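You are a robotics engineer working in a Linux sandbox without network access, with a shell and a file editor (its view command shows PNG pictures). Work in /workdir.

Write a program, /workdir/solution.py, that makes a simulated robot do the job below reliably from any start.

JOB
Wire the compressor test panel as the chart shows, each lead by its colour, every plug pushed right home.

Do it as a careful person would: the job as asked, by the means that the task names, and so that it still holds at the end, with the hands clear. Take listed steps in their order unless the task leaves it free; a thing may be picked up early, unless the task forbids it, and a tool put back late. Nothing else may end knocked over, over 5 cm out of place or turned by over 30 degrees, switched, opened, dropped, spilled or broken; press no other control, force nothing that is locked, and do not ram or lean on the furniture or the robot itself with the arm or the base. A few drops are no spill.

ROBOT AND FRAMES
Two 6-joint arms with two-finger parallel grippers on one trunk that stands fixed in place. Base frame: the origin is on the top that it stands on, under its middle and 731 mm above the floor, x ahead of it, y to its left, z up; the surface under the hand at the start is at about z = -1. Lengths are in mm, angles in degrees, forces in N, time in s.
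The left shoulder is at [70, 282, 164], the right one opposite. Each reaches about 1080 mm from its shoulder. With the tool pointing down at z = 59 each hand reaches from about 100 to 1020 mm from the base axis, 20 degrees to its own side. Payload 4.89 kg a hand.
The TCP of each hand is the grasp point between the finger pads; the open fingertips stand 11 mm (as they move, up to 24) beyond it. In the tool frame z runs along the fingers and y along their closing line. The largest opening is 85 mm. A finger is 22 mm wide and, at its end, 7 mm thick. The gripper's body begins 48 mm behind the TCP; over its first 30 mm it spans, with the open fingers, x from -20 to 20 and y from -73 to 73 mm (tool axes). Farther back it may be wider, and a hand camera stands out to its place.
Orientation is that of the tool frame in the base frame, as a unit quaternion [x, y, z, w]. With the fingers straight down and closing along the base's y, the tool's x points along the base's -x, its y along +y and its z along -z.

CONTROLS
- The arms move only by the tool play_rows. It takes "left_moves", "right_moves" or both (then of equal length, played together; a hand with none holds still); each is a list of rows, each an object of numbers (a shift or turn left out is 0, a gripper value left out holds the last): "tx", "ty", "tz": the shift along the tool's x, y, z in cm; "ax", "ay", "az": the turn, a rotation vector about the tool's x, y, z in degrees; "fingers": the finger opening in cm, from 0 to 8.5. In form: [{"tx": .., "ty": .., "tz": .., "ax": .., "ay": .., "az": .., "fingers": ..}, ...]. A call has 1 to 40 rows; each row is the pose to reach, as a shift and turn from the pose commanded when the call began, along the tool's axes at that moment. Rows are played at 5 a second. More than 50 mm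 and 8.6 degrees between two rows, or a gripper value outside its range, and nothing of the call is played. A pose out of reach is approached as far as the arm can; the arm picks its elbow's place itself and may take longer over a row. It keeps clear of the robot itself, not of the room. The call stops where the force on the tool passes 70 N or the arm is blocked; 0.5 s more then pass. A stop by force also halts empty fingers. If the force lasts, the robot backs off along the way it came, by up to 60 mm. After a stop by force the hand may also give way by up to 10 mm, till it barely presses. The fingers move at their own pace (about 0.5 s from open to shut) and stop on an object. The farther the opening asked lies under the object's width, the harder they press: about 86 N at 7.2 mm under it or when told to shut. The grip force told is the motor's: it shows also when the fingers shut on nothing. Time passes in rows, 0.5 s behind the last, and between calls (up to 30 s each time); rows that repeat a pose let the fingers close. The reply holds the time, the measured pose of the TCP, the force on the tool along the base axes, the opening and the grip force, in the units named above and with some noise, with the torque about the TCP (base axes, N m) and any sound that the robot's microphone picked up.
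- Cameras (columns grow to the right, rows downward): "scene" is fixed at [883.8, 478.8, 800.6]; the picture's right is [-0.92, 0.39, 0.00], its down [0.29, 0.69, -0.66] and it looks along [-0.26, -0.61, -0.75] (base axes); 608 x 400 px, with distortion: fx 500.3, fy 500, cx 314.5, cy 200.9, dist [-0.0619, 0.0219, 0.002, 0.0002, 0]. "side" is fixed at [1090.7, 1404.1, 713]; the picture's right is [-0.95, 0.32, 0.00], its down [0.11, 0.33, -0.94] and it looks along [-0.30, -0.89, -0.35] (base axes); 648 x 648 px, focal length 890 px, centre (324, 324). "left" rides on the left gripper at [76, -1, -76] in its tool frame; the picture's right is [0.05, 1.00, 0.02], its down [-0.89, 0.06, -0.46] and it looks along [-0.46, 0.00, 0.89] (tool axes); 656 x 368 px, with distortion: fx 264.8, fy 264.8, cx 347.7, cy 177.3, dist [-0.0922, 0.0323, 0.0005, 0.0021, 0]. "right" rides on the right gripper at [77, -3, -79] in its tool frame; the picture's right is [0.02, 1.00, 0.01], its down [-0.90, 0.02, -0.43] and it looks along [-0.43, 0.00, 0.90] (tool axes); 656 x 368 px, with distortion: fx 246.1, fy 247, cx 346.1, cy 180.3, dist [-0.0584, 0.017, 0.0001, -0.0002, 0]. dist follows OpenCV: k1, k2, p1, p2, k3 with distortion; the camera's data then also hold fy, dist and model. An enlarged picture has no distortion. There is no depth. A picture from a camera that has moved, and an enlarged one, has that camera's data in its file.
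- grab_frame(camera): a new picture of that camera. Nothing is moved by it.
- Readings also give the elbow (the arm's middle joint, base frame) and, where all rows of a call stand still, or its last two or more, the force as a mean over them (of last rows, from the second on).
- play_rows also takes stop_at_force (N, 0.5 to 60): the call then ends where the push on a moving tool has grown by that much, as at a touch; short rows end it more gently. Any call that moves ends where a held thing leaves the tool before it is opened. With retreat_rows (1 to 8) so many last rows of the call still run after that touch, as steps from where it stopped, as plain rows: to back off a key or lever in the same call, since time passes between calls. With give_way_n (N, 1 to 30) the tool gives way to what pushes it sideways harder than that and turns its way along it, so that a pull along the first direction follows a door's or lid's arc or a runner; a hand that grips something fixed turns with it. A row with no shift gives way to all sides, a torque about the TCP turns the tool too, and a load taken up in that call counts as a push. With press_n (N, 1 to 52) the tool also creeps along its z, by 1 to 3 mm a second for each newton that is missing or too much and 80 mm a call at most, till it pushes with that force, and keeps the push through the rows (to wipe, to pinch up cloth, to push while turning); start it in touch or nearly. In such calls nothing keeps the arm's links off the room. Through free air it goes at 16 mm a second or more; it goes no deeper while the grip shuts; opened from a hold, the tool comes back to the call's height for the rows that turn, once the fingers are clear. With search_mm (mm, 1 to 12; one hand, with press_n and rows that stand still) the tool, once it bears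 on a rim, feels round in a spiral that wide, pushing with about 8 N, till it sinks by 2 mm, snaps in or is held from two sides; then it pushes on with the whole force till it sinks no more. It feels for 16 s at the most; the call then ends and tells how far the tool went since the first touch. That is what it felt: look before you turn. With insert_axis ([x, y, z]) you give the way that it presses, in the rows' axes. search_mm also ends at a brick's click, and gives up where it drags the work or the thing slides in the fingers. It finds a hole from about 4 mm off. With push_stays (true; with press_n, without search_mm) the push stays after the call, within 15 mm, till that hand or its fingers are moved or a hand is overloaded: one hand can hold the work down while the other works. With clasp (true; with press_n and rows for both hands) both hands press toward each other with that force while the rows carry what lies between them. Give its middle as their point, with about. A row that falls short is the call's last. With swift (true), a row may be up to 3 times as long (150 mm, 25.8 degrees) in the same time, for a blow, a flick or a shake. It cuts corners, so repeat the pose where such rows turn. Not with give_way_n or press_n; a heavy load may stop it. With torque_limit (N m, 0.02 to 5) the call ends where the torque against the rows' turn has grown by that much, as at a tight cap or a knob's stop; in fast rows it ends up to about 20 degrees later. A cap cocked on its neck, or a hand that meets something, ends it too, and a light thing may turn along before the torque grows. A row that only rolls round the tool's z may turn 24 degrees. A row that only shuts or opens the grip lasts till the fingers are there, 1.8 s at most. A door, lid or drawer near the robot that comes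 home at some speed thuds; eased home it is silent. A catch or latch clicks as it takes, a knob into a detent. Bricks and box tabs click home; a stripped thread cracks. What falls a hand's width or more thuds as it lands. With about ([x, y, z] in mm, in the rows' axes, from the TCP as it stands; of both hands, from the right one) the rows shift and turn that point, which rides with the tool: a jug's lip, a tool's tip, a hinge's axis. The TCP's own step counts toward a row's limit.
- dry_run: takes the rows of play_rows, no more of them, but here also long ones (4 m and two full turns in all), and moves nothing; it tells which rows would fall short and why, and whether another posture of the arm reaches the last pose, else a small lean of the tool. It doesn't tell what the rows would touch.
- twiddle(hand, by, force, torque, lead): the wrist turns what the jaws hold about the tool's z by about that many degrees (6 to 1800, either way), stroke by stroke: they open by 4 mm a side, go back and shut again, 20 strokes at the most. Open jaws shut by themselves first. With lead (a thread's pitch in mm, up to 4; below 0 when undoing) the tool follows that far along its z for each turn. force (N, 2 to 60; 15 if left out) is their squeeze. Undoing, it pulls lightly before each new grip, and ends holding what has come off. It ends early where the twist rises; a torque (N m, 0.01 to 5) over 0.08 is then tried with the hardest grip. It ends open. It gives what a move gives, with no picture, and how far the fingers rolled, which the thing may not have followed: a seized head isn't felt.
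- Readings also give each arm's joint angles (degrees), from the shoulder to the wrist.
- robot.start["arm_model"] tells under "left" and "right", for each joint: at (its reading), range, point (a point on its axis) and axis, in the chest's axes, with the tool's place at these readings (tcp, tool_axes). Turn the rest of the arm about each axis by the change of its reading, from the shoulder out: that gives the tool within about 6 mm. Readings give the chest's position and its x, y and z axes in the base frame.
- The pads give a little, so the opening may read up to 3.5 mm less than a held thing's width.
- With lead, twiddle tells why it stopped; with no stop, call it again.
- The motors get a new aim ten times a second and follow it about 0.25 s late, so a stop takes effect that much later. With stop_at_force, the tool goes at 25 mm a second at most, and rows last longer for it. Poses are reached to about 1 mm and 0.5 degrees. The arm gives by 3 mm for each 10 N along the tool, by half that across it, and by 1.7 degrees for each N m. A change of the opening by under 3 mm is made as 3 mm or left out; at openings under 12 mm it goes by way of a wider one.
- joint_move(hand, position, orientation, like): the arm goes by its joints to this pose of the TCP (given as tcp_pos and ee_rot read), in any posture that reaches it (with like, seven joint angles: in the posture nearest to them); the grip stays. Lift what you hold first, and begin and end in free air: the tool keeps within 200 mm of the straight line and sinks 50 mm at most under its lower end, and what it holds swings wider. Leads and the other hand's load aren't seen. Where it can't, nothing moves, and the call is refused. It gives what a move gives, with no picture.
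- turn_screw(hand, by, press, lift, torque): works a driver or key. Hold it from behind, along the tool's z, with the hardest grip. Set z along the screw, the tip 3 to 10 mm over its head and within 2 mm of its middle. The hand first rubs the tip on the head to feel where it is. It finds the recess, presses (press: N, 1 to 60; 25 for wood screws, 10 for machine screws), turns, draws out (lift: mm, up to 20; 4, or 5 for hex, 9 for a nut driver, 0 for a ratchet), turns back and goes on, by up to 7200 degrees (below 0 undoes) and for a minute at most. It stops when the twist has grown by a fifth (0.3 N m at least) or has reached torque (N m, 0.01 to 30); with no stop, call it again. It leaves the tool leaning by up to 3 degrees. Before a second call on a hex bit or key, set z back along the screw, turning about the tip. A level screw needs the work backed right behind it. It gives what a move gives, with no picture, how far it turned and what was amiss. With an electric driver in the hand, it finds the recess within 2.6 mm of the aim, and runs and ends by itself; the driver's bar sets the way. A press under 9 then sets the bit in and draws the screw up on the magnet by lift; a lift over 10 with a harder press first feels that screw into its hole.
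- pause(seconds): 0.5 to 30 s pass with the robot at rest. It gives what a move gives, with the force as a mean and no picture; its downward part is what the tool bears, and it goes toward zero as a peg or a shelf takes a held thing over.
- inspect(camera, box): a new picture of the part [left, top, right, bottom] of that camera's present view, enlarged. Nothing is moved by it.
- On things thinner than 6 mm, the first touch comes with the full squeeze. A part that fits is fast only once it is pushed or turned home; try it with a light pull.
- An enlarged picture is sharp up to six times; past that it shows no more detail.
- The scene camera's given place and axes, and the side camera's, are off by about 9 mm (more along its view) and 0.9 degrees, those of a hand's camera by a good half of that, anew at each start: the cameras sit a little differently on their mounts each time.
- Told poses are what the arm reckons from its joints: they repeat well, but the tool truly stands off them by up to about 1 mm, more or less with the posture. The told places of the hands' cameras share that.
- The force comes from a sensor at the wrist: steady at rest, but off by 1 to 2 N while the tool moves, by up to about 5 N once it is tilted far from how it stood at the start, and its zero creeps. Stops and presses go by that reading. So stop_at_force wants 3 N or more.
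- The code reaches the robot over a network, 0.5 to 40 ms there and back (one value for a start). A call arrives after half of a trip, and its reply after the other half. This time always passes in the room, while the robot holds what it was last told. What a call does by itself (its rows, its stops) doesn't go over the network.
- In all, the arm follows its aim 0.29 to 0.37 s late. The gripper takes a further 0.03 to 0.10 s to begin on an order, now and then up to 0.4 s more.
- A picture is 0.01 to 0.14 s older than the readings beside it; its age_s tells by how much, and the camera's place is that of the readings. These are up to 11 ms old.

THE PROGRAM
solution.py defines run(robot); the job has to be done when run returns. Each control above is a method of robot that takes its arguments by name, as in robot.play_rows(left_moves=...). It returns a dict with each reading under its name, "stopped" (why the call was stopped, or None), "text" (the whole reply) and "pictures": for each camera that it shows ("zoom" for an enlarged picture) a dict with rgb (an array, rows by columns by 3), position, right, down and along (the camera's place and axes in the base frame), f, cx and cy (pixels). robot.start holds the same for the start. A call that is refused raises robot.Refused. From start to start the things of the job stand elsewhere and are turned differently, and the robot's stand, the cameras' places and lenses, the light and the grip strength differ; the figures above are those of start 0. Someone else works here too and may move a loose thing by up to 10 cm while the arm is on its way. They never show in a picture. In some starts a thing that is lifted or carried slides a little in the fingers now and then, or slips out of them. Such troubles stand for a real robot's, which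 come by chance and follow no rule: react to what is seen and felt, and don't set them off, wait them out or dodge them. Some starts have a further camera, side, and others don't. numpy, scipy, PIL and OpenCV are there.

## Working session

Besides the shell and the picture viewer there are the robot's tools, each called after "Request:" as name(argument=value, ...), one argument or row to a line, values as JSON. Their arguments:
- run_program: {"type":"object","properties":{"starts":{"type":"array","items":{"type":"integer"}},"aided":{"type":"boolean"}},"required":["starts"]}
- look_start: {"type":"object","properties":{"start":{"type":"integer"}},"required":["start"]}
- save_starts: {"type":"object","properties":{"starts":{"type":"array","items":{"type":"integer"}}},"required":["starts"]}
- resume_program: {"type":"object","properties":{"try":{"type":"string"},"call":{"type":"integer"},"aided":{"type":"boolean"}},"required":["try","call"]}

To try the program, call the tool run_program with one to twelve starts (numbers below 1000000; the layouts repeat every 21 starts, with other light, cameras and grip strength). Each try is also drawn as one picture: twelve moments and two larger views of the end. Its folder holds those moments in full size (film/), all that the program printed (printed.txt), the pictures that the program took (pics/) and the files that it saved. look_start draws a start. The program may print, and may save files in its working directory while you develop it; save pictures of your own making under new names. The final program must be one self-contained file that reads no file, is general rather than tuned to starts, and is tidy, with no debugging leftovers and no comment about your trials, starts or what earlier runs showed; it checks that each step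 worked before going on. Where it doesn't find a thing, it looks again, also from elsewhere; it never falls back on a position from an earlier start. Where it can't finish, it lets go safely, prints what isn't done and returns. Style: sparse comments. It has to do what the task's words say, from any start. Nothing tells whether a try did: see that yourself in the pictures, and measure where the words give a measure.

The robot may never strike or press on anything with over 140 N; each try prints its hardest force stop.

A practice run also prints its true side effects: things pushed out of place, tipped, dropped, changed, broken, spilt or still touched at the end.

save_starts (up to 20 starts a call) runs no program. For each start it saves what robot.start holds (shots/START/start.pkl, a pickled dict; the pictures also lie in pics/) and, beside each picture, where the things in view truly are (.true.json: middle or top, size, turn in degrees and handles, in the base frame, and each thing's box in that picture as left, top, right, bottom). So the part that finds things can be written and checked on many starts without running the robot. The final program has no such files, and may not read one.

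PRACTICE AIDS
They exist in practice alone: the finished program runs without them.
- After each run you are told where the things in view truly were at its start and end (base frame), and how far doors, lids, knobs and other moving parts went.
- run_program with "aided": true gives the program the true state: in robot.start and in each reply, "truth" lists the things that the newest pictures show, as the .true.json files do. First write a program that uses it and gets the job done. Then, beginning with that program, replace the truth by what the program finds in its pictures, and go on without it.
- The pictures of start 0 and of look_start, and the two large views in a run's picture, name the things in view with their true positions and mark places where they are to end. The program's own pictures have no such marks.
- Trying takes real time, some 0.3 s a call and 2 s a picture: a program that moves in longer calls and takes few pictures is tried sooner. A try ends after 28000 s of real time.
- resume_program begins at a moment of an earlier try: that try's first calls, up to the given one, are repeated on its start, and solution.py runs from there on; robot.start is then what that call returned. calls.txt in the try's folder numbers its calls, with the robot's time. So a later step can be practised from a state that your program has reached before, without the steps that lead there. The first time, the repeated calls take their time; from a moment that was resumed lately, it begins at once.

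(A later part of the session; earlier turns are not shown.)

```bash
cd /workdir && cat src/70_work.py
```

```text
# ------------------------------------------------------ poses for the work

PITCHES = (0, 8, -6, 16, -12, 24, -20, 32)
ROUGH_PITCHES = (-30, -40, 42)
DEPTH = 5.0
STANDOFF = 5.0
TRANSIT = 400.0
TOUCHDOWN = np.array([(30, 0, TRANSIT), (30, 0, 330), (130, 0, 270), (130, 0, 160)])


def in_hand(scale, pitch):
    """Where a plug sits in the tool's frame when the hand is pitched toward its cable."""
    sin, cos = np.sin(np.radians(pitch)), np.cos(np.radians(pitch))
    way = np.array([cos, 0, sin])
    tip = (DEPTH - 11 * abs(sin)) / cos
    nose = 11 * cos + tip * sin + max(8 - pitch / 4, 4.5) if pitch >= 0 else 19 - pitch / 2.7
    ahead = nose - BODY * scale / 2 if pitch in PITCHES else 8 * np.sign(-pitch)
    return Plug(None, UP * (FINGERTIP - tip) + way * ahead, way)


def firmly(held, scale):
    """Whether enough of the plug's body lies between the pads for a push."""
    x, _, z = held.at(np.linspace(-0.5, 0.5, 21) * BODY * scale).T
    return np.mean((np.abs(x) < 11) & (z < FINGERTIP)) > 0.25


def raised(pose, height):
    return pose + [0, 0, height, 0, 0, 0]


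def outward(panel, poses, by):
    return poses + np.r_[panel.axes @ OUT * by, 0, 0, 0]


def shifted(pose, along_tool):
    return pose + np.r_[tool_axes(pose) @ along_tool, 0, 0, 0]


def slope(way):
    return np.degrees(np.arcsin(way[2]))


def laid(rig, x, y, yaw=0):
    return Plug(None, lying_at(rig, x, y), rig.panel.axes @ rot("z", yaw) @ -OUT)


def seat(panel, socket):
    return Plug(None, panel.drawn([BODY / 2, SOCKET_Y[socket], 0]), -panel.axes @ OUT, 0.6)


def grasp_pose(plug, held, twist=0.0, roll=0.0, aside=0.0):
    """Tool poses that have the plug where held says, but for a twist, a roll and a shift aside."""
    heading = np.degrees(np.arctan2(-plug.way[1], -plug.way[0]))
    twist, roll, aside = (values[..., None] for values in np.broadcast_arrays(twist, roll, aside))
    axes = turn((heading + twist) * UP) @ turn(roll * OUT) @ DOWN @ rot("y", slope(plug.way) + slope(held.way))
    return pose_of(plug.centre - np.einsum("...ij,...j", axes, held.centre - ACROSS * aside), axes)


def socket_pose(panel, socket, held, gap, roll):
    """Tool pose with the held plug in line with the socket, its body gap short of the face."""
    axes = panel.axes @ rot("x", roll) @ DOWN @ rot("y", slope(held.way))
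    centre = panel.at([gap + BODY * panel.scale / 2, SOCKET_Y[socket] * panel.scale, 0])
    return pose_of(centre - axes @ held.centre, axes)


def ready_pose(panel, socket, held, roll):
    return shifted(socket_pose(panel, socket, held, 20, roll), -34 * UP)


def backing_poses(panel, socket):
    """Poses with the shut fingers against the panel's back behind the socket, and their costs."""
    roll, pitch, yaw, aside = np.array(list(itertools.product(
        range(-60, 61, 10), range(-32, 17, 8), range(-120, 121, 30), range(-24, 25, 8)))).T
    axes = turn(np.c_[roll, pitch, 0 * yaw]) @ turn(np.outer(yaw, UP)) @ DOWN
    outline = finger_outline(0)
    fingers, links = (outline[part] @ axes.transpose(0, 2, 1) for part in (outline[:, 2] > -12, outline[:, 2] < -12))
    places = np.outer(3 - FINGERTIP * axes[:, 2, 2], UP)
    foremost = np.where((fingers + places[:, None])[..., 2] < PANEL_TOP * panel.scale + 2, fingers[..., 0], -np.inf)
    touching = foremost > foremost.max(1, keepdims=True) - 1
    places[:, 1] = (SOCKET_Y[socket] + aside) * panel.scale - np.average(fingers[..., 1], 1, touching)
    block = np.abs(BLOCK_Y - SOCKET_Y[socket]).argmin()
    places[:, 0] = -BLOCK_DEPTH[block] * panel.scale - foremost.max(1)
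    fits = ((np.abs(SOCKET_Y[socket] + aside - BLOCK_Y[block]) < BLOCK_HALF[block] - 6)
            & (panel_distance(panel.at(places[:, None] + links), panel).min(1) > 1.5))
    costs = (0.1 * aside ** 2 + 2e-4 * aside ** 4 + 0.03 * (roll ** 2 + pitch ** 2) + 2 * np.maximum(pitch, 0)
             + 40 * axes[:, 0, 1] ** 2)
    return pose_of(panel.at(places), panel.axes @ axes)[fits], costs[fits]


def way_behind(panel, back):
    """Waypoints from over the panel down to just behind it."""
    return [outward(panel, raised(back, z), x) for x, z in ((8, 55), (-STANDOFF, 35), (-STANDOFF, 15), (-STANDOFF, 0))]


def fingers_at(pose, opening):
    return pose[:3] + finger_outline(opening) @ tool_axes(pose).T


def finger_room(panel, socket, held, roll):
    """How far the fingers are from the panel once the plug is home."""
    return panel_distance(fingers_at(socket_pose(panel, socket, held, 0, roll), GIRTH * panel.scale), panel).min()


def plan_push(rig, hand, socket, held, neighbours=()):
    """Cost, the pushing hand's roll and the other hand's pose behind the panel for a socket."""
    panel, best = rig.panel, (np.inf, None, None)
    poses, costs = backing_poses(panel, socket)
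    for roll in -SIDE[hand] * np.array([10, 0, 20, 30, 40, -10]):
        push = [socket_pose(panel, socket, held, gap, roll) for gap in (-2, 18)]
        push.append(ready_pose(panel, socket, held, roll))
        fingers = panel.local(fingers_at(push[0], GIRTH * panel.scale + 4))[:, 1:] / panel.scale
        squeeze = sum(max(7 - norm(fingers - [SOCKET_Y[k], 0]).min(), 0) for k in neighbours)
        own = (0.06 * roll ** 2 + 12 * squeeze ** 2 + crowding(rig.room(hand, push).min(), 4)
               + crowding(10 * finger_room(panel, socket, held, roll), 5))
        if own < best[0]:
            index, cost = rig.choose(OTHER[hand], outward(panel, poses, -STANDOFF), costs,
                                     outward(panel, push, -STANDOFF), 3, 4, best[0] - own, rise=35)
            if index is not None:
                best = (own + cost, roll, poses[index])
    return best


class Clutter:
    """What lies in the way of fingers that come down: known plugs, and edges in the views."""

    def __init__(self, views, heights, plugs, scale):
        self.views, self.heights = views, np.array(heights)
        along, radii = np.array([(17, 2), (14, 2), (8, 5.3), (4, 5), (0, 5), (-4, 5), (-8, 5.3),
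                                 (-14, 3), (-18, 2), (-22, 1.5), (-26, 1.5)]).T * scale
        self.balls = np.reshape([plug.at(along) for plug in plugs], (-1, 3))
        self.radii = np.tile(radii, len(plugs))

    def cost(self, pose, opening):
        soles = finger_soles(opening)
        points = pose[:3] + soles @ tool_axes(pose).T
        near = norm(self.balls - pose[:3]) < 80
        offsets = points[:, None] - self.balls[near]
        offsets[..., 2] = np.maximum(offsets[..., 2], 0)
        sunk = np.max(self.radii[near] + 2 - norm(offsets), initial=0)
        columns = points[soles[:, 2] > 10, None] + self.heights[:, None] * UP
        return 14 * sunk ** 2 + 3 * occupied(self.views, columns).max(1).sum()


def plan_grasp(rig, hand, thing, girth, pitch, clutter, failed, bound):
    """Cost, pose and opening of the freest grasp with this pitch, or None if it costs over bound."""
    turns = np.array(list(itertools.product(range(-40, 41, 10), (0, -8, 8))))
    gaps = np.array(list(itertools.product((4, 2.6, 1.5), repeat=2)))
    options, best = [], None
    for back in (0, 4, -3):
        held = in_hand(rig.panel.scale, pitch)
        held.centre = held.at(back)
        poses = grasp_pose(thing, held, turns[:, :1], turns[:, 1:], (gaps[:, 1] - gaps[:, 0]) / 2)
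        room = np.minimum(rig.room(hand, poses[:, 0]), rig.room(hand, raised(poses[:, 0], 45)))
        costs = 8 * abs(back) + np.abs(turns) @ [1.2, 9] + 0.03 * turns[:, 0] ** 2 + crowding(room, 3)
        costs = costs[:, None] + np.sum(40 / gaps ** 2, 1)
        for pose in failed:
            costs += 250 * np.maximum(1 - norm((poses - pose) * [1, 1, 1, 0.3, 0.3, 0.3]) / 25, 0)
        openings = girth * rig.panel.scale + 22 * np.tan(np.radians(np.abs(turns[:, :1]))) + gaps.sum(1)
        options += zip(costs.ravel(), poses.reshape(-1, 6), openings.ravel())
    for cost, pose, opening in sorted(options, key=lambda option: option[0])[:150]:
        if cost >= bound:
            break
        soles = pose[:3] + finger_soles(opening) @ tool_axes(pose).T
        lift = max(np.max(rig.ground(soles, 2.5) - soles[:, 2]) + 0.5, 0)
        pose = raised(pose, lift)
        cost += 2 * crowding(8 * panel_distance(fingers_at(pose, opening), rig.panel).min(), 8)
        cost += 15 * lift ** 2 if lift < 3 else np.inf
        if cost < bound and (cost := cost + clutter.cost(pose, opening)) < bound:
            best, bound = (cost, pose, opening), cost - 5
    return best


def hover_poses(rig, hand, plug, grasp):
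    """Two poses to look at the plug from: a little aside, and nearly straight above it."""
    options = np.array(list(itertools.product((-55, -25), (0, 55, -55), (-105, -140), *[range(-36, 37, 12)] * 2)))
    poses = np.c_[0 * options[:, :3], np.full(len(options), grasp[3]), options[:, 3:]]
    poses[:, :3] = plug.centre + np.einsum("nij,nj->ni", tool_axes(poses), options[:, :3])
    eyes = poses[:, :3] + tool_axes(poses) @ rig.mount[hand][0]
    costs = (options[:, :3] @ [1, 0, -1] + 0.1 * norm(options[:, 3:]) ** 2
             + np.maximum(40 - rig.panel.local(eyes)[:, 0], 0))
    above, _ = rig.choose(hand, poses, costs + 2 * np.abs(options[:, 1]), least=3)
    if above is None:
        raise Failed(f"no place to look at a {plug.colour} plug from")
    baseline = 200 * norm(np.cross(unit(eyes - plug.centre), unit(eyes[above] - plug.centre)))
    aside, _ = rig.choose(hand, poses, costs + 3 * np.abs(baseline - 55), least=3)
    return poses[aside], poses[above]


def carrying_poses(rig, hand, points):
    """Poses that dangle a lead over points (x, y, height), leaning as the reach needs, and their costs."""
    leans = np.array(list(itertools.product(range(-45, 46, 15), (0, -15, -30))))
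    axes = rig.panel.axes @ turn(leans[:, 1:] * ACROSS) @ turn(leans[:, :1] * OUT) @ DOWN
    offsets = pose_of((DEPTH - FINGERTIP) * axes[:, :, 2] + 0.7 * leans[:, 1:] * UP, axes)
    poses = np.concatenate([offsets + np.r_[lying_at(rig, x, y) + UP * z, 0, 0, 0] for x, y, z in points])
    room = np.minimum(rig.room(hand, poses), rig.room(hand, raised(poses, 20)))
    costs = crowding(room, 6).reshape(len(points), -1) + leans ** 2 @ [0.02, 0.08]
    return poses.reshape(*costs.shape, 6)[range(len(points)), costs.argmin(1)], costs.min(1)


def waiting_pose(rig, hand, goal, others):
    """A pose near goal that is clear of all the other hand's poses."""
    side, level = SIDE[hand], rig.panel.origin[2]
    poses = np.array([(x, side * y, level + z, *goal[3:] * [1, share, share]) for x, y, z, share in
                      itertools.product(range(200, 561, 60), range(-120, 601, 45), (145, 225, 325), (0, 1))])
    over_work = np.abs(rig.panel.local(poses[:, :3])[:, 1]) < 400
    poses = np.r_[[goal], poses[over_work | (poses[:, 2] > level + 300)]]
    index, _ = rig.choose(hand, poses, 0.3 * norm(poses - goal), others, 4, 15)
    if index is None:
        raise Failed(f"no place to wait for the {hand} hand")
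    return poses[index]


def elbow_room(rig, hand, poses):
    """Clearance of each pose from the other arm, once that is out of the way."""
    other = OTHER[hand]
    waits = np.array([(x, SIDE[other] * y, rig.panel.origin[2] + 325, 0, 0, 0)
                      for x in (260, 500) for y in (150, 375, 600)])
    return np.max([rig.apart(hand, poses, wait) for wait in waits[np.argsort(-rig.room(other, waits))[:4]]], 0) - 15
```

```bash
cd /workdir && cat src/80_job.py
```

```text
# ------------------------------------------------------------------ the job

Grasp = namedtuple("Grasp", "cost move plug thing pose opening")
LOOKOUTS = (OVERHEAD, ((150, 200, 300), (110, 170, -35), -30), ((170, 90, 200), (60, 60, -35), -150))
LANDING = (14, 6, 3.5, 2, 0.7, -0.6, -2, -4, -6)
GIVE = np.array([0.15, 0.15, 0.3])
HOME_GAP = 1.6
MOST_MOVES, MOST_SETBACKS = 48, 12


class Job:
    def __init__(self, rig, wiring):
        self.rig, self.wiring, self.scale = rig, wiring, rig.panel.scale
        self.planner, self.pushes = Planner(rig, wiring), {}
        self.home, self.half_in = set(), {}
        self.loose, self.views, self.mirages, self.bad_grasps, self.lanes = [], [], [], [], [0]
        self.misses = Counter()

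    def open_sockets(self, colour):
        return [k for k in self.planner.sockets[colour] if k not in self.home and k not in self.half_in]

    def across(self, points):
        return self.rig.panel.local(points)[..., 1]

    def work(self):
        setbacks = 0
        for _ in range(MOST_MOVES):
            try:
                self.survey()
                if self.half_in:
                    self.push_again(*self.half_in.popitem())
                elif self.loose:
                    self.fetch(self.next_moves())
                else:
                    return
                setbacks = 0
            except Failed as problem:
                log('FAILED', problem)  #D
                setbacks += 1
                if setbacks > MOST_SETBACKS:
                    raise
                print("Trying again:", problem)
                let_go(self.rig)

    # looking

    def survey(self):
        """Look from above, and from elsewhere while plugs are missing."""
        rig, self.views = self.rig, []
        extent = {hand: max(SIDE[hand] * y for y in self.lanes) for hand in HANDS}
        for post in LOOKOUTS:
            usual = post is OVERHEAD
            take_posts(rig, post, {hand: np.clip(extent[hand] - 290, 0, 150) * usual for hand in HANDS})
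            if any(holds(rig, hand) for hand in HANDS):
                raise Failed("a lead is still in the fingers")
            strips = [(hand, ys) for hand in HANDS for ys in ((-70, 270), (-270, 70), (190, 520))
                      if ys[0] < 0 or not usual or extent[hand] > 230]
            regions = [rig.panel.at([(x, SIDE[hand] * y, -35) for x in (-45, 190 if usual else 280) for y in ys])
                       for hand, ys in strips]
            pictures = [rig.shoot(hand, region) for (hand, _), region in zip(strips, regions)]
            if usual:
                self.follow_panel(pictures)
            self.views += [View(p, region.mean(0), self.scale) for p, region in zip(pictures, regions)]
            dump('survey', views=pictures, home=set(self.home), mids=[r.mean(0) for r in regions])  #D
            all_seated = self.check_sockets(post is LOOKOUTS[-1])
            if self.count_plugs() and all_seated:
                break
        self.lanes = [0] + [self.across(plug.centre) for plug in self.loose]

    def follow_panel(self, pictures):
        rig, doubt = self.rig, [15, 15, 0.05, 4, 0.0003]
        panel, agreeing = fit_frame(pictures, PANEL_LABELS, rig.panel, doubt, (12, 4))
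        if agreeing < 10:
            wide = [rig.shoot(hand) for hand in HANDS]
            guess = locate_panel(wide, rig.panel, [self.scale]) or rig.panel
            panel, agreeing = fit_frame(pictures + wide, PANEL_LABELS, guess, doubt, (12, 4))
        if agreeing < 20 or norm(panel.vector() - rig.panel.vector()) > 0.7: log('panel', agreeing, panel.vector() - rig.panel.vector())  #D
        if agreeing < 5:
            raise Failed("the panel was lost from sight")
        rig.panel = panel
        if norm((panel.vector() - self.planner.panel.vector()) * [1, 1, 1, 3, 0]) > 8:
            self.planner, self.pushes = Planner(rig, self.wiring), {}

    def check_sockets(self, last_look):
        """Note which plugs are home or half in; False while one that was pushed in doesn't show."""
        self.half_in, all_seen = {}, True
        for socket, colour in enumerate(self.wiring):
            plug, gap = seated_plug(self.views, self.rig.panel, socket)
            if socket in self.home and (plug.score < 0.45 or abs(gap) > 1 or plug.colour != colour) or socket not in self.home and plug.score > 0.25: log('  seat', TERMINALS[socket], plug.colour, plug.score, gap)  #D
            if plug.score > 0.25 if socket in self.home else plug.score > 0.5 and plug.colour == colour:
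                if gap < HOME_GAP + self.misses[socket]:
                    self.home.add(socket)
                else:
                    self.home.discard(socket)
                    self.half_in[socket] = gap
            elif last_look:
                self.home.discard(socket)
            elif socket in self.home:
                all_seen = False
        return all_seen

    def count_plugs(self):
        """Keep the best seen loose plugs of each colour; True if each open lead shows one clearly."""
        found = find_plugs(self.views, self.rig, self.seats())
        for plug in found:
            plug.score -= 0.15 * sum(p.colour == plug.colour and overlap(p, plug) for p in self.mirages)
        found = sorted((plug for plug in found if plug.score > 0.3), key=lambda plug: -plug.score)
        self.loose, clear = [], True
        for colour in filter(self.open_sockets, COLOURS):
            ends = [plug for plug in found if plug.colour == colour][:len(self.open_sockets(colour))]
            self.loose += ends[:1] + [plug for plug in ends[1:]
                                      if plug.score > min(0.35 + norm(plug.centre - ends[0].centre) / 700, 0.62)]
            clear &= bool(ends) and ends[0].score > 0.55
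        log('loose', *['%s%s%.2f(%d,%d,%d,%d)' % ('' if p in self.loose else '~', p.colour[:3], p.score, *self.rig.panel.local(p.centre), wrap(np.degrees(np.arctan2(-p.way[1], -p.way[0])) - self.rig.panel.yaw)) for p in found if p in self.loose or p.score > 0.5])  #D
        return clear

    def seats(self):
        return [seat(self.rig.panel, socket) for socket in (*self.home, *self.half_in)]

    def clutter(self, plug, close_views=None):
        others = [other for other in self.loose if other is not plug] + self.seats()
        heights = np.arange(2, 42, 3) if close_views else [2]
        return Clutter(close_views or self.views, heights, others, self.scale)

    # choosing

    def loops(self):
        return [colour for colour in set(self.wiring) if not self.open_sockets(colour)]

    def next_moves(self):
        """The moves worth making with the lead whose turn it is."""
        leads = {}
        for plug in self.loose:
            leads[plug.colour] = np.append(leads.get(plug.colour, []), self.across(plug.centre))
        fresh = {colour: ys for colour, ys in leads.items() if len(self.open_sockets(colour)) == 2}
        begun = min(leads.keys() - fresh.keys(), key=self.misses.__getitem__, default=None)
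        if begun and (self.misses[begun] < 5 or not fresh):
            return self.planner.finishings(begun, *self.open_sockets(begun), self.loops(), leads)
        return self.planner.openings(set(self.wiring) - fresh.keys(), fresh, self.misses)

    def push_cost(self, move, pitch):
        key = (move.hand, move.socket, pitch)
        if key not in self.pushes:
            self.pushes[key] = plan_push(self.rig, move.hand, move.socket, in_hand(self.scale, pitch))[0]
        return max(self.pushes[key] - self.planner.push[move.hand][move.socket], 0)

    def choose_grasp(self, moves, plugs):
        """The best move with its grasp; plugs are (plug, pieces of its cable, clutter)."""
        options = []
        for move, (plug, cable, clutter) in itertools.product(moves, plugs):
            ways = [(0, plug, pitch) for pitch in PITCHES]
            if move.socket is None:
                ways += [(0, plug, pitch) for pitch in ROUGH_PITCHES]
                ways += [(120, piece, pitch) for piece in cable for pitch in (0, -20)]
            options += [(move.cost + extra + 0.06 * pitch ** 2 - 2 * min(pitch, 0) + 500 * max(0.75 - plug.score, 0),
                         move, plug, thing, pitch, clutter) for extra, thing, pitch in ways]
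        best, known = Grasp(NEVER, *[None] * 5), {}
        for cost, move, plug, thing, pitch, clutter in sorted(options, key=lambda option: option[0]):
            if cost + 15 > best.cost:
                break
            if (key := (move.hand, thing, pitch)) not in known:
                known[key] = plan_grasp(self.rig, move.hand, thing, GIRTH if thing is plug else CORD + 3, pitch,
                                        clutter, self.bad_grasps, best.cost - cost)
            if known[key] and (cost := cost + known[key][0]) < best.cost:
                cost += 0 if move.socket is None or pitch == 0 else self.push_cost(move, pitch)
                if cost < best.cost:
                    best = Grasp(cost, move, plug, thing, *known[key][1:])
                    note = (pitch, 'plug' if thing is plug else 'cable', known[key][0])  #D
        if best.move is None:
            raise Failed(f"the {moves[0].colour} lead is out of reach")
        log('  grasp', int(best.cost), *best.move[1:], self.rig.panel.local(best.thing.centre).astype(int), *note, best.pose[3:].astype(int), best.opening)  #D
        return best

    def free_spot(self, hand, held, x, y):
        """Tool pose that lays what is held down in the open, close to (x, y) in the panel's frame."""
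        rig, poses, costs = self.rig, [], []
        clutter = Clutter(self.views, [2], [p for p in self.loose if p.colour != held.colour], self.scale)
        for dx, dy, yaw, tilt in itertools.product((0, 25, -20, 55), range(-90, 91, 15), (0, -25, 25),
                                                   {0, abs(round(slope(held.way)))}):
            pose = grasp_pose(laid(rig, x + dx, y + dy, yaw), in_hand(self.scale, 0) if tilt else held)
            poses.append(raised(pose, tilt / 6))
            costs.append(3 * abs(dy) + abs(dx) + abs(yaw) + 6 * tilt + clutter.cost(pose, 20) / 2
                         + np.interp(y + dy, LANES, self.planner.blocked(None, self.loops(), {}), NEVER, NEVER))
        index, _ = rig.choose(hand, poses, np.array(costs), least=3)
        if index is None:
            raise Failed("no place to lay a plug down")
        return poses[index]

    # handling

    def fetch(self, moves):
        rig, colour = self.rig, moves[0].colour
        self.misses[colour] += 1
        ends = [plug for plug in self.loose if plug.colour == colour]
        first = self.choose_grasp(moves, [(plug, [Plug(colour, plug.at(-50), plug.way)], self.clutter(plug))
                                          for plug in ends])
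        hand = first.move.hand
        views = self.look_closer(hand, first.plug, first.pose)
        plug = close_plug(views, rig, first.plug)
        if plug is None:
            self.mirages.append(first.plug)
            raise Failed(f"a {colour} plug is not where it was seen")
        cable = trace_cable(views, plug, self.scale)[1:]
        for piece in cable:
            piece.centre = lowered(rig, piece.centre)
        grasp = self.choose_grasp([move for move in moves if move.hand == hand],
                                  [(plug, cable, self.clutter(first.plug, views))])
        move = grasp.move
        self.bad_grasps.append(grasp.pose)
        held = self.grip(hand, grasp)
        self.lanes += [move.place, move.landing or 0]
        if move.landing is not None:
            mate = next((end for end in ends if end is not first.plug), plug)
            shorter = norm(grasp.thing.centre - plug.centre) + 0.7 * slope(held.way)
            self.hoist(hand, mate, move.landing, shorter, self.entangled(ends) or grasp.thing is not plug)
        if move.socket is not None and self.wire(hand, held, move.socket):
            self.misses, self.bad_grasps = Counter({socket: self.misses[socket] for socket in self.home}), []
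        else:
            self.lay_down(hand, self.free_spot(hand, held, 80 + norm(grasp.thing.centre - plug.centre), move.place))
            self.misses[colour] -= 0.7

    def entangled(self, plugs):
        ys = self.across(np.concatenate([plug.at(np.array([0, -60])) for plug in plugs]))
        return any(nearness(ys, self.planner.span(colour), 15).any() for colour in self.loops())

    def approach(self, hand, way, then=(), fingers=None, standby=None, **options):
        """Take one hand along a way while the other gives it room, also for the poses that follow."""
        rig, other = self.rig, OTHER[hand]
        wait = waiting_pose(rig, other, rig.aim[other] if standby is None else standby,
                            [*way[::-1 - len(way) // 6], *then])
        return rig.travel({hand: way, other: [wait]}, None if fingers is None else {hand: fingers}, **options)

    def look_closer(self, hand, plug, grasp):
        rig = self.rig
        aside, above = hover_poses(rig, hand, plug, grasp)
        region = plug.at(-15) + 58 * np.array([OUT, -OUT, ACROSS, -ACROSS]) @ rot("z", grasp[3]).T
        standby = np.array([260, -SIDE[hand] * 330, rig.panel.origin[2] + 225, 0, 0, 0])
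        self.approach(hand, [aside], [above, grasp], 0, standby, rest=2)
        pictures = [rig.shoot(hand, region)]
        rig.travel({hand: [above]})
        pictures.append(rig.shoot(hand, region))
        dump('hover', views=pictures, plug=plug)  #D
        return [View(picture, plug.centre, self.scale) for picture in pictures]

    def grip(self, hand, grasp):
        """Shut the fingers on the plug or its cable; returns that in the tool's frame."""
        rig, (*_, plug, thing, pose, opening) = self.rig, grasp
        self.approach(hand, [raised(pose, 70), raised(pose, 45)], [pose], opening, carrying=hand)
        rig.settle(hand)
        stopped = rig.move(hand, *[raised(pose, height) for height in (12, 9, 6, 3, 0)], stride=5, stop_at_force=8)
        short = rig.measured(hand)[2] - pose[2]
        if stopped or short > 1.5: log('  landed', rig.measured(hand) - rig.unwound(hand, pose), rig.force(hand), rig.opening(hand))  #D
        landed = stopped or rig.force(hand)[2] > 3
        if short < (4 if landed else 12):
            rig.move(hand, raised(pose, short + 0.3 if landed else 0), fingers=0, rest=1)
            width = rig.opening(hand) / self.scale
            log('  shut', width, rig.force(hand))  #D
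            if abs(width - GIRTH) < 1.1 if thing is plug else 0.2 * CORD < width < 1.6 * CORD:
                here = rig.measured(hand)
                centre, way = np.array([thing.centre - here[:3], thing.way]) @ tool_axes(here) * [1, 0, 1]
                return Plug(plug.colour, centre, unit(way))
            dump('missed', views=[rig.shoot(c, plug.centre + 45 * np.r_[np.eye(3), -np.eye(3)]) for c in (hand, 'scene')])  #D
            rig.move(hand, raised(rig.measured(hand), 0.5), fingers=opening + 3, rest=1)
        else: dump('blocked', views=[rig.shoot(c, plug.centre + 45 * np.r_[np.eye(3), -np.eye(3)]) for c in (hand, 'scene')])  #D
        rig.move(hand, raised(pose, 60), stride=5, stop_at_force=8)
        raise Failed(f"the fingers did not get hold of the {plug.colour} lead")

    def check_hold(self, hand):
        if not holds(self.rig, hand):
            raise Failed("a lead slipped out of the fingers")

    def lift_toward(self, hand, goal):
        """Waypoints that take a held plug up and clear of the panel."""
        rig, here = self.rig, self.rig.aim[hand]
        up = raised(here, max(rig.panel.origin[2] + 50 - here[2], 0))
        out = up + np.r_[rig.panel.axes @ OUT * max(60 - rig.panel.local(up[:3])[0], 0), 0, 0, 0]
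        options = out + np.outer((0, 0.15, 0.3, 0.6), rig.unwound(hand, goal) - out)
        return [here + (up - here) * 0.4, options[np.argmax(rig.room(hand, options) > 3)]]

    def hoist(self, hand, mate, lane, shorter, warily):
        """Lift the held lead clear of the others and land its free plug in the lane."""
        rig = self.rig
        x, y, _ = rig.panel.local(mate.centre)
        for nearer in np.linspace(y, lane, 6):
            points = [(np.clip(x - 20, 40, 110), nearer, z) for z in (290, TRANSIT)] + list(TOUCHDOWN + lane * ACROSS)
            poses, costs = carrying_poses(rig, hand, points - shorter * UP)
            if np.isfinite(costs).all():
                break
        else:
            raise Failed(f"the {mate.colour} lead cannot be lifted clear")
        poses = rig.unwound(hand, poses)
        lift = self.lift_toward(hand, poses[0])
        log('  hoist', int(y), int(nearer), int(shorter), warily, poses[:, 4:].round().astype(int).tolist())  #D
        way = np.r_[lift, stepped(lift[-1], poses[:1], 35), stepped(poses[0], poses[1:2], 14)]
        if self.approach(hand, way, carrying=hand, rest=0, steady=True, **{"stop_at_force": 6} if warily else {}):
            rig.move(hand, *lift[::-1])
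            raise Failed(f"the {mate.colour} lead is caught")
        self.check_hold(hand)
        for way in (stepped(poses[1], poses[2:3], 35), stepped(poses[2], poses[3:], 20)):
            self.approach(hand, way, poses[2:], carrying=hand, rest=0, steady=True)
            self.check_hold(hand)

    def lay_down(self, hand, pose):
        rig = self.rig
        self.approach(hand, self.lift_toward(hand, raised(pose, 60)) + [raised(pose, 60), raised(pose, 14)],
                      [pose], carrying=hand, rest=0)
        rig.move(hand, pose, stride=3.5, stop_at_force=5)
        log('  laid', rig.panel.local(pose[:3]), rig.measured(hand)[2] - pose[2], rig.opening(hand))  #D
        self.lanes.append(self.across(pose[:3]))
        let_go(rig)

    def back_panel(self, hand, way, back, fingers=None):
        """Take the hand along its way, while the other one comes down behind the panel and touches it."""
        rig, other = self.rig, OTHER[hand]
        landing = way_behind(rig.panel, back) + [outward(rig.panel, back, -2), back]
        wait = waiting_pose(rig, other, raised(landing[0], 55), way)
        stopped = rig.travel({hand: way, other: [wait] * (len(way) - 1) + landing},
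                             {other: 0, **(fingers or {})}, carrying=hand)
        log('  back', (rig.measured(other) - back)[:3] @ rig.panel.axes, rig.force(other) @ rig.panel.axes, back[3:].astype(int))  #D
        return not stopped and norm((rig.measured(other) - back)[:3]) < 5

    def wire(self, hand, held, socket):
        """Carry the plug to its socket and push it in; False if it is still in the fingers."""
        rig, other = self.rig, OTHER[hand]
        for attempt in range(3):
            _, roll, back = plan_push(rig, hand, socket, held, self.home & {socket - 1, socket + 1})
            if back is None:
                break
            ready = ready_pose(rig.panel, socket, held, roll)
            backed = self.back_panel(hand, ([] if attempt else self.lift_toward(hand, ready)) + [ready], back)
            self.check_hold(hand)
            seen, panel = self.look_at_held(hand, held), self.panel_near(hand, socket)
            held = seen if seen.score > 0.45 else held
            pose = socket_pose(rig.panel, socket, held, 0, roll)
            sits_well = firmly(held, self.scale)
            has_room = min(finger_room(rig.panel, socket, held, roll) - 0.3, rig.room(hand, pose)[0],
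                           rig.apart(hand, pose, back)[0]) > 0
            if not (sits_well and has_room): log('  cannot', finger_room(rig.panel, socket, held, roll), held.centre, rig.room(hand, pose)[0], rig.apart(hand, pose, back)[0])  #D
            if backed and panel and held is seen and sits_well and has_room:
                if self.insert(hand, panel, socket, held, roll):
                    self.release(hand, back)
                    return True
                sits_well = False
            rig.travel({hand: [ready], other: way_behind(rig.panel, back)[::-1]}, rest=0)
            if not (sits_well and backed):
                break
        self.planner.push[hand][socket] += 100
        return False

    def look_at_held(self, hand, held):
        here = self.rig.measured(hand)
        centre = here[:3] + tool_axes(here) @ held.centre
        picture = self.rig.shoot(hand, centre + 34 * np.array([OUT, -OUT]) @ tool_axes(here).T)
        seen = held_plug(View(picture, centre, self.scale), here, held)
        dump('held', views=[picture], held=held, hand=hand)  #D
        log('  held', seen.score, seen.centre - held.centre, slope(seen.way) - slope(held.way), here[3:].astype(int))  #D
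        return seen

    def panel_near(self, hand, socket):
        """The panel as the hand's camera sees it from close by, or None."""
        rig = self.rig
        picture = rig.shoot(hand, panel_corners(rig.panel, SOCKET_Y[socket] - 60, SOCKET_Y[socket] + 60))
        panel, agreeing = fit_frame([picture], PANEL_LABELS, rig.panel, [8, 8, 0.05, 1.5, 0.0003], (9,))
        if agreeing < 3 or norm(panel.vector() - rig.panel.vector()) > 1.2: log('  local', agreeing, panel.vector() - rig.panel.vector())  #D
        return panel if agreeing >= 2 else None

    def insert(self, hand, panel, socket, held, roll):
        rig, other = self.rig, OTHER[hand]
        back = rig.aim[other]
        for rise in (0, 2.5, -2.5):
            far, near, home = (raised(socket_pose(panel, socket, held, gap, roll), rise)
                               for gap in (17, PIN * self.scale + 4, 0))
            rig.move(hand, far, near, stride=20)
            if norm(rig.force(hand)) < 6:
                rig.settle(hand)
            if self.push(hand, socket, home, 2.5):
                return True
            rig.slide({hand: near, other: back}, 4)
        rig.move(hand, far, stride=10)
        return False

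    def push(self, hand, socket, home, first):
        """Squeeze plug and panel between the hands ever harder; False if the pin bears on the face instead."""
        rig, other, heard = self.rig, OTHER[hand], len(self.rig.sounds)
        out, back, rest = rig.panel.axes @ OUT, rig.aim[other], rig.measured(other)
        squeeze, brace = 0, 1
        for next_force in (30, 40, 50, 56, 60, 60, 60):
            stopped = rig.slide({hand: outward(rig.panel, home, first - squeeze),
                                 other: outward(rig.panel, back, brace)}, 2.5)
            yielded = (rest - rig.measured(other))[:3] @ out
            gap, force = (rig.measured(hand) - home)[:3] @ out + yielded, rig.force(hand) @ out
            log('  push', squeeze, gap, (rig.measured(hand) - home)[:3] @ rig.panel.axes, rig.force(hand) @ rig.panel.axes, rig.force(other) @ rig.panel.axes)  #D
            if any("snap" in sound for sound in rig.sounds[heard:]):
                self.home.add(socket)
                break
            if gap > PIN * self.scale - 2.5 and force > 18:
                return False
            if stopped or force > 57 or gap < -6:
                break
            step = np.clip(0.25 * (next_force - force), 0.5, 6)
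            squeeze, brace = squeeze + step, brace + 0.6 * step + np.clip(yielded, -1, 1)
        return True

    def release(self, hand, back):
        """Ease the squeeze, open the fingers and lift both hands."""
        rig, other = self.rig, OTHER[hand]
        here, there, (over, up, _, behind) = rig.measured(hand), rig.measured(other), way_behind(rig.panel, back)
        rig.play({hand: [(rig.aim[hand] + here) / 2] + [here] * 4,
                  other: [(rig.aim[other] + there) / 2, there, rig.unwound(other, behind)]},
                 {hand: np.array([0, 0, 0, 1, 1]) * (GIRTH * self.scale + 5)})
        away = shifted(here, [-3, 0, -35])
        ends = np.array([shifted(here, [-x, 0, -z]) for z in (80, 55) for x in (8, 30, 55)] + [away])
        room = np.minimum(rig.room(hand, ends), rig.apart(hand, ends, over))
        rig.travel({hand: [away, ends[np.argmax(np.minimum(room, 8))]], other: [up, over]}, rest=0)

    def push_again(self, socket, gap):
        """Take a plug that is only partly in its socket and push it home."""
        rig = self.rig
        log('AGAIN', TERMINALS[socket], gap)  #D
        self.misses[socket] += 0.3
        plans = [(*plan_push(rig, hand, socket, held, self.home & {socket - 1, socket + 1}), hand, held)
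                 for hand in HANDS for held in (in_hand(self.scale, 0), in_hand(self.scale, 16))]
        _, roll, back, hand, held = min(plans, key=lambda plan: plan[0])
        if back is None:
            raise Failed(f"terminal {TERMINALS[socket]} is out of reach")
        pose = socket_pose(rig.panel, socket, held, gap, roll)
        way = [shifted(pose, -80 * UP), shifted(pose, -30 * UP)]
        if not self.back_panel(hand, way, back, {hand: GIRTH * self.scale + 6}):
            raise Failed("the panel could not be backed")
        rig.settle(hand)
        if not rig.move(hand, pose, stride=5, stop_at_force=8):
            rig.move(hand, pose, fingers=0, rest=1)
            if rig.opening(hand) > 0.8 * GIRTH * self.scale:
                self.push(hand, socket, socket_pose(rig.panel, socket, held, 0, roll), gap - 4)
        self.release(hand, back)


def holds(rig, hand):
    return rig.opening(hand) > 0.7 and rig.state[hand + "_gripper_force"] > 10


def let_go(rig):
    """Set down what a hand holds, and lift the hands off the work."""
    for hand in HANDS:
        if holds(rig, hand):
            here = rig.measured(hand)
            if here[2] > rig.panel.origin[2] + 5:
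                lowest = lowered(rig, here[:3])[2] + FINGERTIP - DEPTH
                rig.move(hand, raised(here, lowest - here[2]), stride=5, stop_at_force=6)
                here = rig.measured(hand)
            # A plug that its cable pulls aside wedges between fingers that are only just open.
            widths = rig.opening(hand) + np.array([34, 24, 14, 6])
            free = [panel_distance(here[:3] + finger_outline(width) @ tool_axes(here).T, rig.panel).min() > 2
                    for width in widths]
            rig.play({hand: [raised(here, height) for height in (0, 0, 1, 3, 5, 8, 12, 18, 26)]},
                     {hand: np.minimum(padded(widths[::-1], 9), widths[np.argmax(free) if any(free) else -1])})
    rig.play({hand: stepped(pose, [raised(pose, max(rig.panel.origin[2] + 70 - pose[2], 25))])
              for hand, pose in rig.aim.items()})


def withdraw(rig):
    """Leave both hands high over the work, as far from the chart as they can be."""
    chosen = {}
    for hand in ("right", "left"):
        poses = np.array([(x, SIDE[hand] * y, rig.panel.origin[2] + z, 0, 0, 0) for x, y, z in
                          itertools.product(range(250, 551, 50), range(0, 401, 50), (220, 280, 340))])
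        costs = 0.05 * norm(poses - rig.aim[hand]) - np.minimum(rig.room(hand, poses), 90)
        index, _ = rig.choose(hand, poses, costs, chosen.values(), -10, 40)
        chosen[hand] = rig.aim[hand] if index is None else poses[index]
    rig.travel({hand: [pose] for hand, pose in chosen.items()}, dict.fromkeys(HANDS, 60), rest=2)
    log('withdrawn', [rig.room(hand, rig.aim[hand]) for hand in HANDS])  #D


def run(robot):
    rig, job = Rig(robot), None
    try:
        job = Job(rig, get_bearings(rig))
        job.work()
    except (Failed, robot.Refused) as problem:
        print("Stopped:", problem)
    try:
        if job:
            let_go(rig)
            withdraw(rig)
    except (Failed, robot.Refused) as problem:
        print("The hands could not be drawn back:", problem)
    undone = [name for socket, name in enumerate(TERMINALS) if not job or socket not in job.home]
    print("Not wired: " + ", ".join(undone) if undone else "All plugs are home.")
```

```bash
cd /workdir && cat src/40_rig.py && sed -n 1,60p src/60_setup.py
```

```text
# ----------------------------------------------------------------- motion

def stepped(start, waypoints, stride=45.0, spin=7.5):
    """Poses, or pairs of them, from start through the waypoints, no more than a row apart."""
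    poses = []
    for a, b in zip([start, *waypoints], waypoints):
        size = max(norm((b - a)[..., :3]).max() / stride, norm((b - a)[..., 3:]).max() / spin)
        for count in itertools.count(max(1, int(np.ceil(size)))):
            leg = np.linspace(a, b, count + 1)
            axes = tool_axes(leg)
            if np.sum(axes[1:] * axes[:-1], (-1, -2)).min() > 1 + 2 * np.cos(np.radians(8.3)):
                break
        poses.append(leg[1:])
    return np.concatenate(poses)


def padded(poses, total):
    return np.asarray(poses)[np.minimum(np.arange(total), len(poses) - 1)]


def steadied(start, rows):
    """The rows averaged over one swing of a hanging lead, so that it doesn't begin to swing."""
    weights = (0.7, 1, 1, 1, 1, 0.7)
    rows = padded([start] * 5 + list(rows), len(rows) + 10)
    return np.array([np.average(rows[k:k + 6], 0, weights) for k in range(len(rows) - 5)])


def crowding(gap, least):
    return np.where(gap > least, np.maximum(40 - gap, 0) ** 2 / 10, np.inf)


class Rig:
    """The robot, its cameras and the things that its arms must keep off."""

    def __init__(self, robot):
        self.robot, self.state = robot, robot.start
        self.arms = {hand: Arm(hand, robot.start) for hand in HANDS}
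        self.fix = {camera: np.zeros(6) for camera in robot.start["pictures"]}
        self.first = {camera: Picture(data, camera, self.fix[camera])
                      for camera, data in robot.start["pictures"].items()}
        self.fixed_cameras = [camera for camera in self.first if camera not in HANDS]
        self.aim = {hand: self.measured(hand) for hand in HANDS}
        self.mount = {}
        for hand in HANDS:
            axes, picture = tool_axes(self.aim[hand]), self.first[hand]
            self.mount[hand] = ((picture.told_eye - self.aim[hand][:3]) @ axes, axes.T @ picture.told_axes)
        self.panel = self.chart = self.board = None
        self.sounds = []
        _RIG[0] = self  #D

    def unwound(self, hand, poses):
        """The poses with their yaw counted the way the wrist can turn."""
        result = np.array(poses, float).reshape(-1, 6)
        roll = self.arms[hand].posture(result)[3]
        result[:, 3] = roll + wrap(result[:, 3] - roll)
        return result.reshape(np.shape(poses))

    def measured(self, hand):
        axes = Rotation.from_quat(self.state[hand + "_ee_rot"]).as_matrix()
        return self.unwound(hand, pose_of(self.state[hand + "_tcp_pos"], axes))

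    def force(self, hand):
        return np.array(self.state[hand + "_ft_force"], float)

    def opening(self, hand):
        return self.state[hand + "_gripper_width"]

    def off_board(self, points):
        """How far outside the board's rim the points are, seen from above."""
        return (np.abs(self.board.local(points)[..., :2]) - BOARD_HALF).max(-1)

    def ground(self, points, margin=0):
        """Height of the board, or of the table beside it, under the points."""
        return self.board.origin[2] - BOARD_THICKNESS * (self.off_board(points) > margin)

    def margins(self, hand, poses):
        """Clearance of the arm from the things round it, and a mark far below 0 where it is out of reach."""
        balls, radii, reachable, roll = self.arms[hand].posture(np.atleast_2d(poses))
        gap = np.minimum(chart_distance(balls, self.chart), mast_distance(balls)) - radii
        height = balls[..., 2] - self.panel.drawn(UP * PANEL_FOOT)[2]
        near = 4 * (np.min([panel_distance(balls, self.panel), bin_distance(balls, self.panel), height], 0) - radii)
        near[:, -len(FINGER_BALLS):] = np.inf
        return np.minimum(gap, near).min(1), np.where(reachable & (np.abs(roll) < 170), 500.0, -500.0)

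    def room(self, hand, poses):
        return np.minimum(*self.margins(hand, poses))

    def apart(self, hand, poses, other_poses):
        """Clearance between the arms, pose by pose."""
        a, ra = self.arms[hand].posture(np.atleast_2d(poses))[:2]
        b, rb = self.arms[OTHER[hand]].posture(np.atleast_2d(other_poses))[:2]
        squared = (np.sum(a * a, 2)[:, :, None] + np.sum(b * b, 2)[:, None]
                   - 2 * a @ b.transpose(0, 2, 1))
        return (np.sqrt(np.maximum(squared, 0)) - ra[:, None] - rb).min((1, 2))

    def choose(self, hand, poses, costs, others=(), least=6.0, least_apart=12.0, bound=np.inf, rise=0):
        """Index and cost of the cheapest pose with room, also to rise; the index is None if none is under bound."""
        poses, best = np.array(poses), (None, bound)
        for batch in np.array_split(np.argsort(costs), len(poses) // 150 + 1):
            if costs[batch[0]] >= best[1]:
                break
            room = np.min([self.room(hand, raised(poses[batch], height)) for height in {0, rise}], 0)
            totals = costs[batch] + crowding(room, least)
            for other in others:
                batch, totals = batch[totals < best[1]], totals[totals < best[1]]
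                if len(batch):
                    totals += crowding(self.apart(hand, poses[batch], other), least_apart)
            if np.any(totals < best[1]):
                best = (batch[totals.argmin()], totals.min())
        return best

    def play(self, rows, fingers=None, **options):
        """Play one pose a row for each hand; returns why it stopped, or None."""
        count = max(len(poses) for poses in rows.values())
        rows = {hand: padded(poses, count) for hand, poses in rows.items()}
        swing = max(norm(poses[:, 3:] - self.aim[hand][3:]).max() for hand, poses in rows.items())
        chunk = 40 if swing < 150 else 20
        for first in range(0, count, chunk):
            moves = {}
            for hand, poses in rows.items():
                part, axes = poses[first:first + chunk], tool_axes(self.aim[hand])
                values = np.c_[(part[:, :3] - self.aim[hand][:3]) @ axes / 10,
                               rotvec(axes.T @ tool_axes(part))]
                if hand in (fingers or {}):
                    values = np.c_[values, np.broadcast_to(fingers[hand], count)[first:first + chunk] / 10]
                moves[hand + "_moves"] = [dict(zip(("tx", "ty", "tz", "ax", "ay", "az", "fingers"), row))
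                                          for row in values.round(4).tolist()]
            self.state = self.robot.play_rows(**moves, **options)
            self.sounds += [line for line in self.state["text"].splitlines() if line.startswith("heard")]
            stopped = self.state["stopped"]
            odd = [l for l in self.state["text"].splitlines() if not l.startswith(('time', 'left_', 'right_', 'chest', 'left joints', 'right joints', 'truth', 'stops so far'))]  #D
            if odd: log('  ::', *[l[:260] for l in odd])  #D
            for hand, poses in rows.items():
                self.track(hand, poses[first:first + chunk][-1], stopped or "press_n" in options)
            if stopped:
                return stopped
        return None

    def track(self, hand, asked, cut_short):
        measured = self.measured(hand)
        off = measured - asked
        strayed = norm(self.force(hand)) < 3.5 and (norm(off[:3]) > 1.5 or norm(off[3:]) > 0.9)
        self.aim[hand] = measured if cut_short or strayed else asked

    def settle(self, hand):
        """Count further moves from where the hand has come to rest in free air."""
        self.aim[hand] = self.measured(hand)

    def move(self, hand, *waypoints, fingers=None, stride=45.0, rest=0, **options):
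        """Move one hand straight through the waypoints."""
        poses = stepped(self.aim[hand], self.unwound(hand, waypoints), stride)
        return self.play({hand: padded(poses, len(poses) + rest)},
                         None if fingers is None else {hand: fingers}, **options)

    def slide(self, goals, stride):
        """Move both hands straight to their goals, in step."""
        start, goal = np.array([(self.aim[hand], self.unwound(hand, goals[hand])) for hand in HANDS]).swapaxes(0, 1)
        return self.play(dict(zip(HANDS, stepped(start, [goal], stride).swapaxes(0, 1))))

    def clearances(self, pairs):
        left, right = pairs[:, 0], pairs[:, 1]
        return np.min([*self.margins("left", left), *self.margins("right", right), self.apart("left", left, right)], 1)

    def find_way(self, start, goal, freedom):
        """Pairs of poses that lead both arms from start to goal, searched from both ends."""
        needed = np.minimum([15, 0, 15, 0, 20], self.clearances(np.array([start, goal])) - 3)

        def free(a, b):
            return np.all(self.clearances(stepped(a, [b], 30)) >= needed)

        if free(start, goal):
            return [goal]
        trees, random = ([[start]], [[goal]]), np.random.default_rng(0)
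        aside = np.array([(380, SIDE[hand] * 560, self.panel.origin[2] + 325, 0, 0, 0) for hand in HANDS])
        for attempt in range(2000):
            own, others = trees[attempt % 2], trees[1 - attempt % 2]
            path = own[int(len(own) * random.random() ** 3)]
            step = random.normal(size=(2, 6)) * [60, 60, 50, 25, 12, 12] * freedom * min(0.5 + attempt / 100, 1.3)
            pull = (aside - path[-1]) * freedom ** 2 if attempt > 60 and attempt % 3 == 0 else others[0][0] - path[-1]
            via = path[-1] + step + pull * random.random((2, 6)) ** 2
            via[:, 2] = np.maximum(via[:, 2], np.minimum(start[:, 2], goal[:, 2]) + 20 * freedom[:, 0])
            via = np.where(random.random((2, 1)) < 0.25, path[-1], via)
            if free(path[-1], via):
                own.append(path + [via])
                nearest = min(others, key=lambda other: norm(other[-1] - via).sum())
                for other in (others[0], nearest):
                    if free(via, other[-1]):
                        if attempt > 100: log('  attempts', attempt)  #D
                        return (own[-1] + other[::-1])[::-1 if attempt % 2 else 1][1:]
        raise Failed("no free way for the arms")

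    def travel(self, ways, fingers=None, rest=1, carrying=None, steady=False, **options):
        """Move the hands through free air, from waypoint to waypoint together."""
        count = max(len(way) for way in ways.values())
        goals = np.stack([padded(self.unwound(hand, ways.get(hand, [self.aim[hand]])), count)
                          for hand in HANDS], 1)
        freedom = np.array([[0.3 if hand == carrying else 1.0] for hand in HANDS])
        way = [np.array([self.aim[hand] for hand in HANDS])]
        for goal in goals:
            way += self.find_way(way[-1], goal, freedom)
        rows = stepped(way[0], way[1:])
        if steady:
            rows = steadied(way[0], rows)
        if len(way) > count + 1 or self.clearances(rows).min() < 3: log('  way', len(way) - 1 - count, len(rows), self.clearances(rows))  #D
        return self.play(dict(zip(HANDS, padded(rows, len(rows) + rest).swapaxes(0, 1))), fingers, **options)

    def camera_poses(self, hand, eyes, targets, yaws):
        """Tool poses that put the hand's camera at eyes, with targets seen above the fingers."""
        offset, mount = self.mount[hand]
        level = turn(np.outer(yaws, UP)) @ DOWN
        sight, wanted = level @ mount @ unit(np.array([0, -0.15, 1.0])), unit(targets - eyes)
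        angles = np.degrees(np.arccos(np.clip(np.sum(sight * wanted, 1), -1, 1)))
        axes = turn(unit(np.cross(sight, wanted)) * angles[:, None]) @ level
        return pose_of(eyes - axes @ offset, axes)

    def shoot(self, camera, points=None):
        """A new picture, enlarged to the points if they are given and in view."""
        box = None if points is None else self.box_round(camera, np.array(points))
        reply = self.robot.inspect(camera=camera, box=box) if box else self.robot.grab_frame(camera=camera)
        picture = Picture(reply["pictures"]["zoom" if box else camera], camera, self.fix[camera])
        picture.truth = reply.get('truth')  #D
        if camera in HANDS:
            self.mask_fingers(picture)
        return picture

    def box_round(self, camera, points):
        lens = self.first[camera]
        eye, axes = lens.told_eye, lens.told_axes
        if camera in HANDS:
            pose = self.measured(camera)
            offset, mount = self.mount[camera]
            axes = tool_axes(pose) @ mount
            eye = pose[:3] + tool_axes(pose) @ offset + axes @ self.fix[camera][:3]
        pixels = np.clip(lens.lens((points - eye) @ axes), 0, lens.size)
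        low, high = pixels.min(0), pixels.max(0)
        if np.any(high - low < 4):
            return None
        half = lens.size * np.clip(np.max((high - low) / lens.size), 1 / 6, 1) / 2
        middle = np.clip((low + high) / 2, half, lens.size - half)
        return [int(v) for v in (*(middle - half), *(middle + half))]

    def mask_fingers(self, picture):
        pose, inner = self.measured(picture.camera), self.opening(picture.camera) / 2 - 4
        tip = FINGERTIP + 4 - 13 * (self.opening(picture.camera) / 85) ** 3
        for side in (-1, 1):
            for outline in ([(inner, tip), (inner + 24, tip), (inner + 24, -20), (inner, -20)],
                            [(inner - 5, -8), (inner + 30, -8), (85, -50), (0, -50)]):
                corners = np.array([(x, side * y, z) for x in (-17, 17) for y, z in outline])
                pixels = picture.project(pose[:3] + corners @ tool_axes(pose).T)
                cv2.fillConvexPoly(picture.usable, cv2.convexHull(pixels.astype(np.int32)), 0)


# ------------------------------------------------------- getting bearings

PANEL_DOUBT = np.array([30, 30, 15, 10, 0.1])
CHART_DOUBT = np.array([40, 40, 15, 10, 0.008])
MOUNT_DOUBT = np.array([4, 4, 4, 0.5, 0.5, 0.5])
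OVERHEAD = ((70, 110, 290), (75, 60, -35), 0)
ASIDE = ((70, 260, 190), (-10, 90, 20), -65)
FACING = ((170, 170, 170), (-20, 80, 20), -155)
READING = ((110, 150, 250), (-240, 40, 130), -160)
INKS = np.array([(-1, 0, -0.2), (-0.7, 1, 0.9), (-0.1, 0, 0.9), (-0.6, -0.9, -1), (0.3, 0, -0.2)])


def chart_corners(chart):
    return chart.drawn([ACROSS * y + CHART_DOWN * v for y in (-220, 220) for v in (-5, 150)])


def panel_corners(panel, low, high):
    return panel.drawn([(x, y, z) for x, z in ((-40, PANEL_TOP), (5, -12)) for y in (low, high)])


def locate_chart(pictures, panel):
    guesses = [Frame(panel.at([x, 0, 215]), panel.yaw + yaw)
               for x in range(-420, -140, 25) for yaw in range(-24, 25, 6)]
    _, chart = max((sweep(p, CHART_LABELS, guesses, 2.5, (220, 35)) for p in pictures),
                   key=lambda match: match[0])
    fits = [fit_frame([p], CHART_LABELS, chart, CHART_DOUBT, (22, 8)) for p in pictures]
    chart, agreeing = max(fits, key=lambda fit: fit[1])
    return chart if agreeing >= 6 else None


def locate_panel(pictures, guess, scales):
    guesses = [Frame(guess.origin, guess.yaw + yaw, scale)
               for yaw in np.arange(-15, 15.1, 1.5) for scale in scales]
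    score, panel = max((sweep(p, PANEL_LABELS, guesses, 1.3, (110, 100)) for p in pictures),
                       key=lambda match: match[0])
    return panel if score > 0.25 else None


def wire_ink(picture, frame, terminal):
    """Colour of the wire under a terminal's dot against the paper; None if it is hidden."""
    middle = frame.drawn(ACROSS * SOCKET_Y[terminal] * CHART_PITCH + CHART_DOWN * 127)
    patch, seen = picture.sample(grid(middle, frame.axes @ ACROSS, frame.axes @ CHART_DOWN, 25, 45))
    profile = np.median(patch[-18:-4], 0)
    paper = np.linspace(profile[:4].mean(0), profile[-4:].mean(0), 25) + 1
    inks = profile / paper
    column = 8 + int(np.argmax(np.convolve(norm(inks - 1), np.ones(5), "same")[8:17]))
    dot = patch[3:11, column - 2:column + 3].mean((1, 2)).min() / paper.mean()
    even = norm(inks[np.abs(np.arange(25) - column) > 5] - 1).max() < 0.25
    return inks[column - 1:column + 2].mean(0) if seen.all() and even and dot < 0.8 else None


def read_chart(pictures, chart):
    """The colour of the wire that leaves each terminal, or None if unsure."""
    fits = [fit_frame([picture], CHART_LABELS, chart, CHART_DOUBT, (22, 6)) for picture in pictures]
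    wiring = []
    for terminal in range(len(TERMINALS)):
        inks = [wire_ink(picture, frame, terminal)
                for picture, (frame, agreeing) in zip(pictures, fits) if agreeing >= 6]
```

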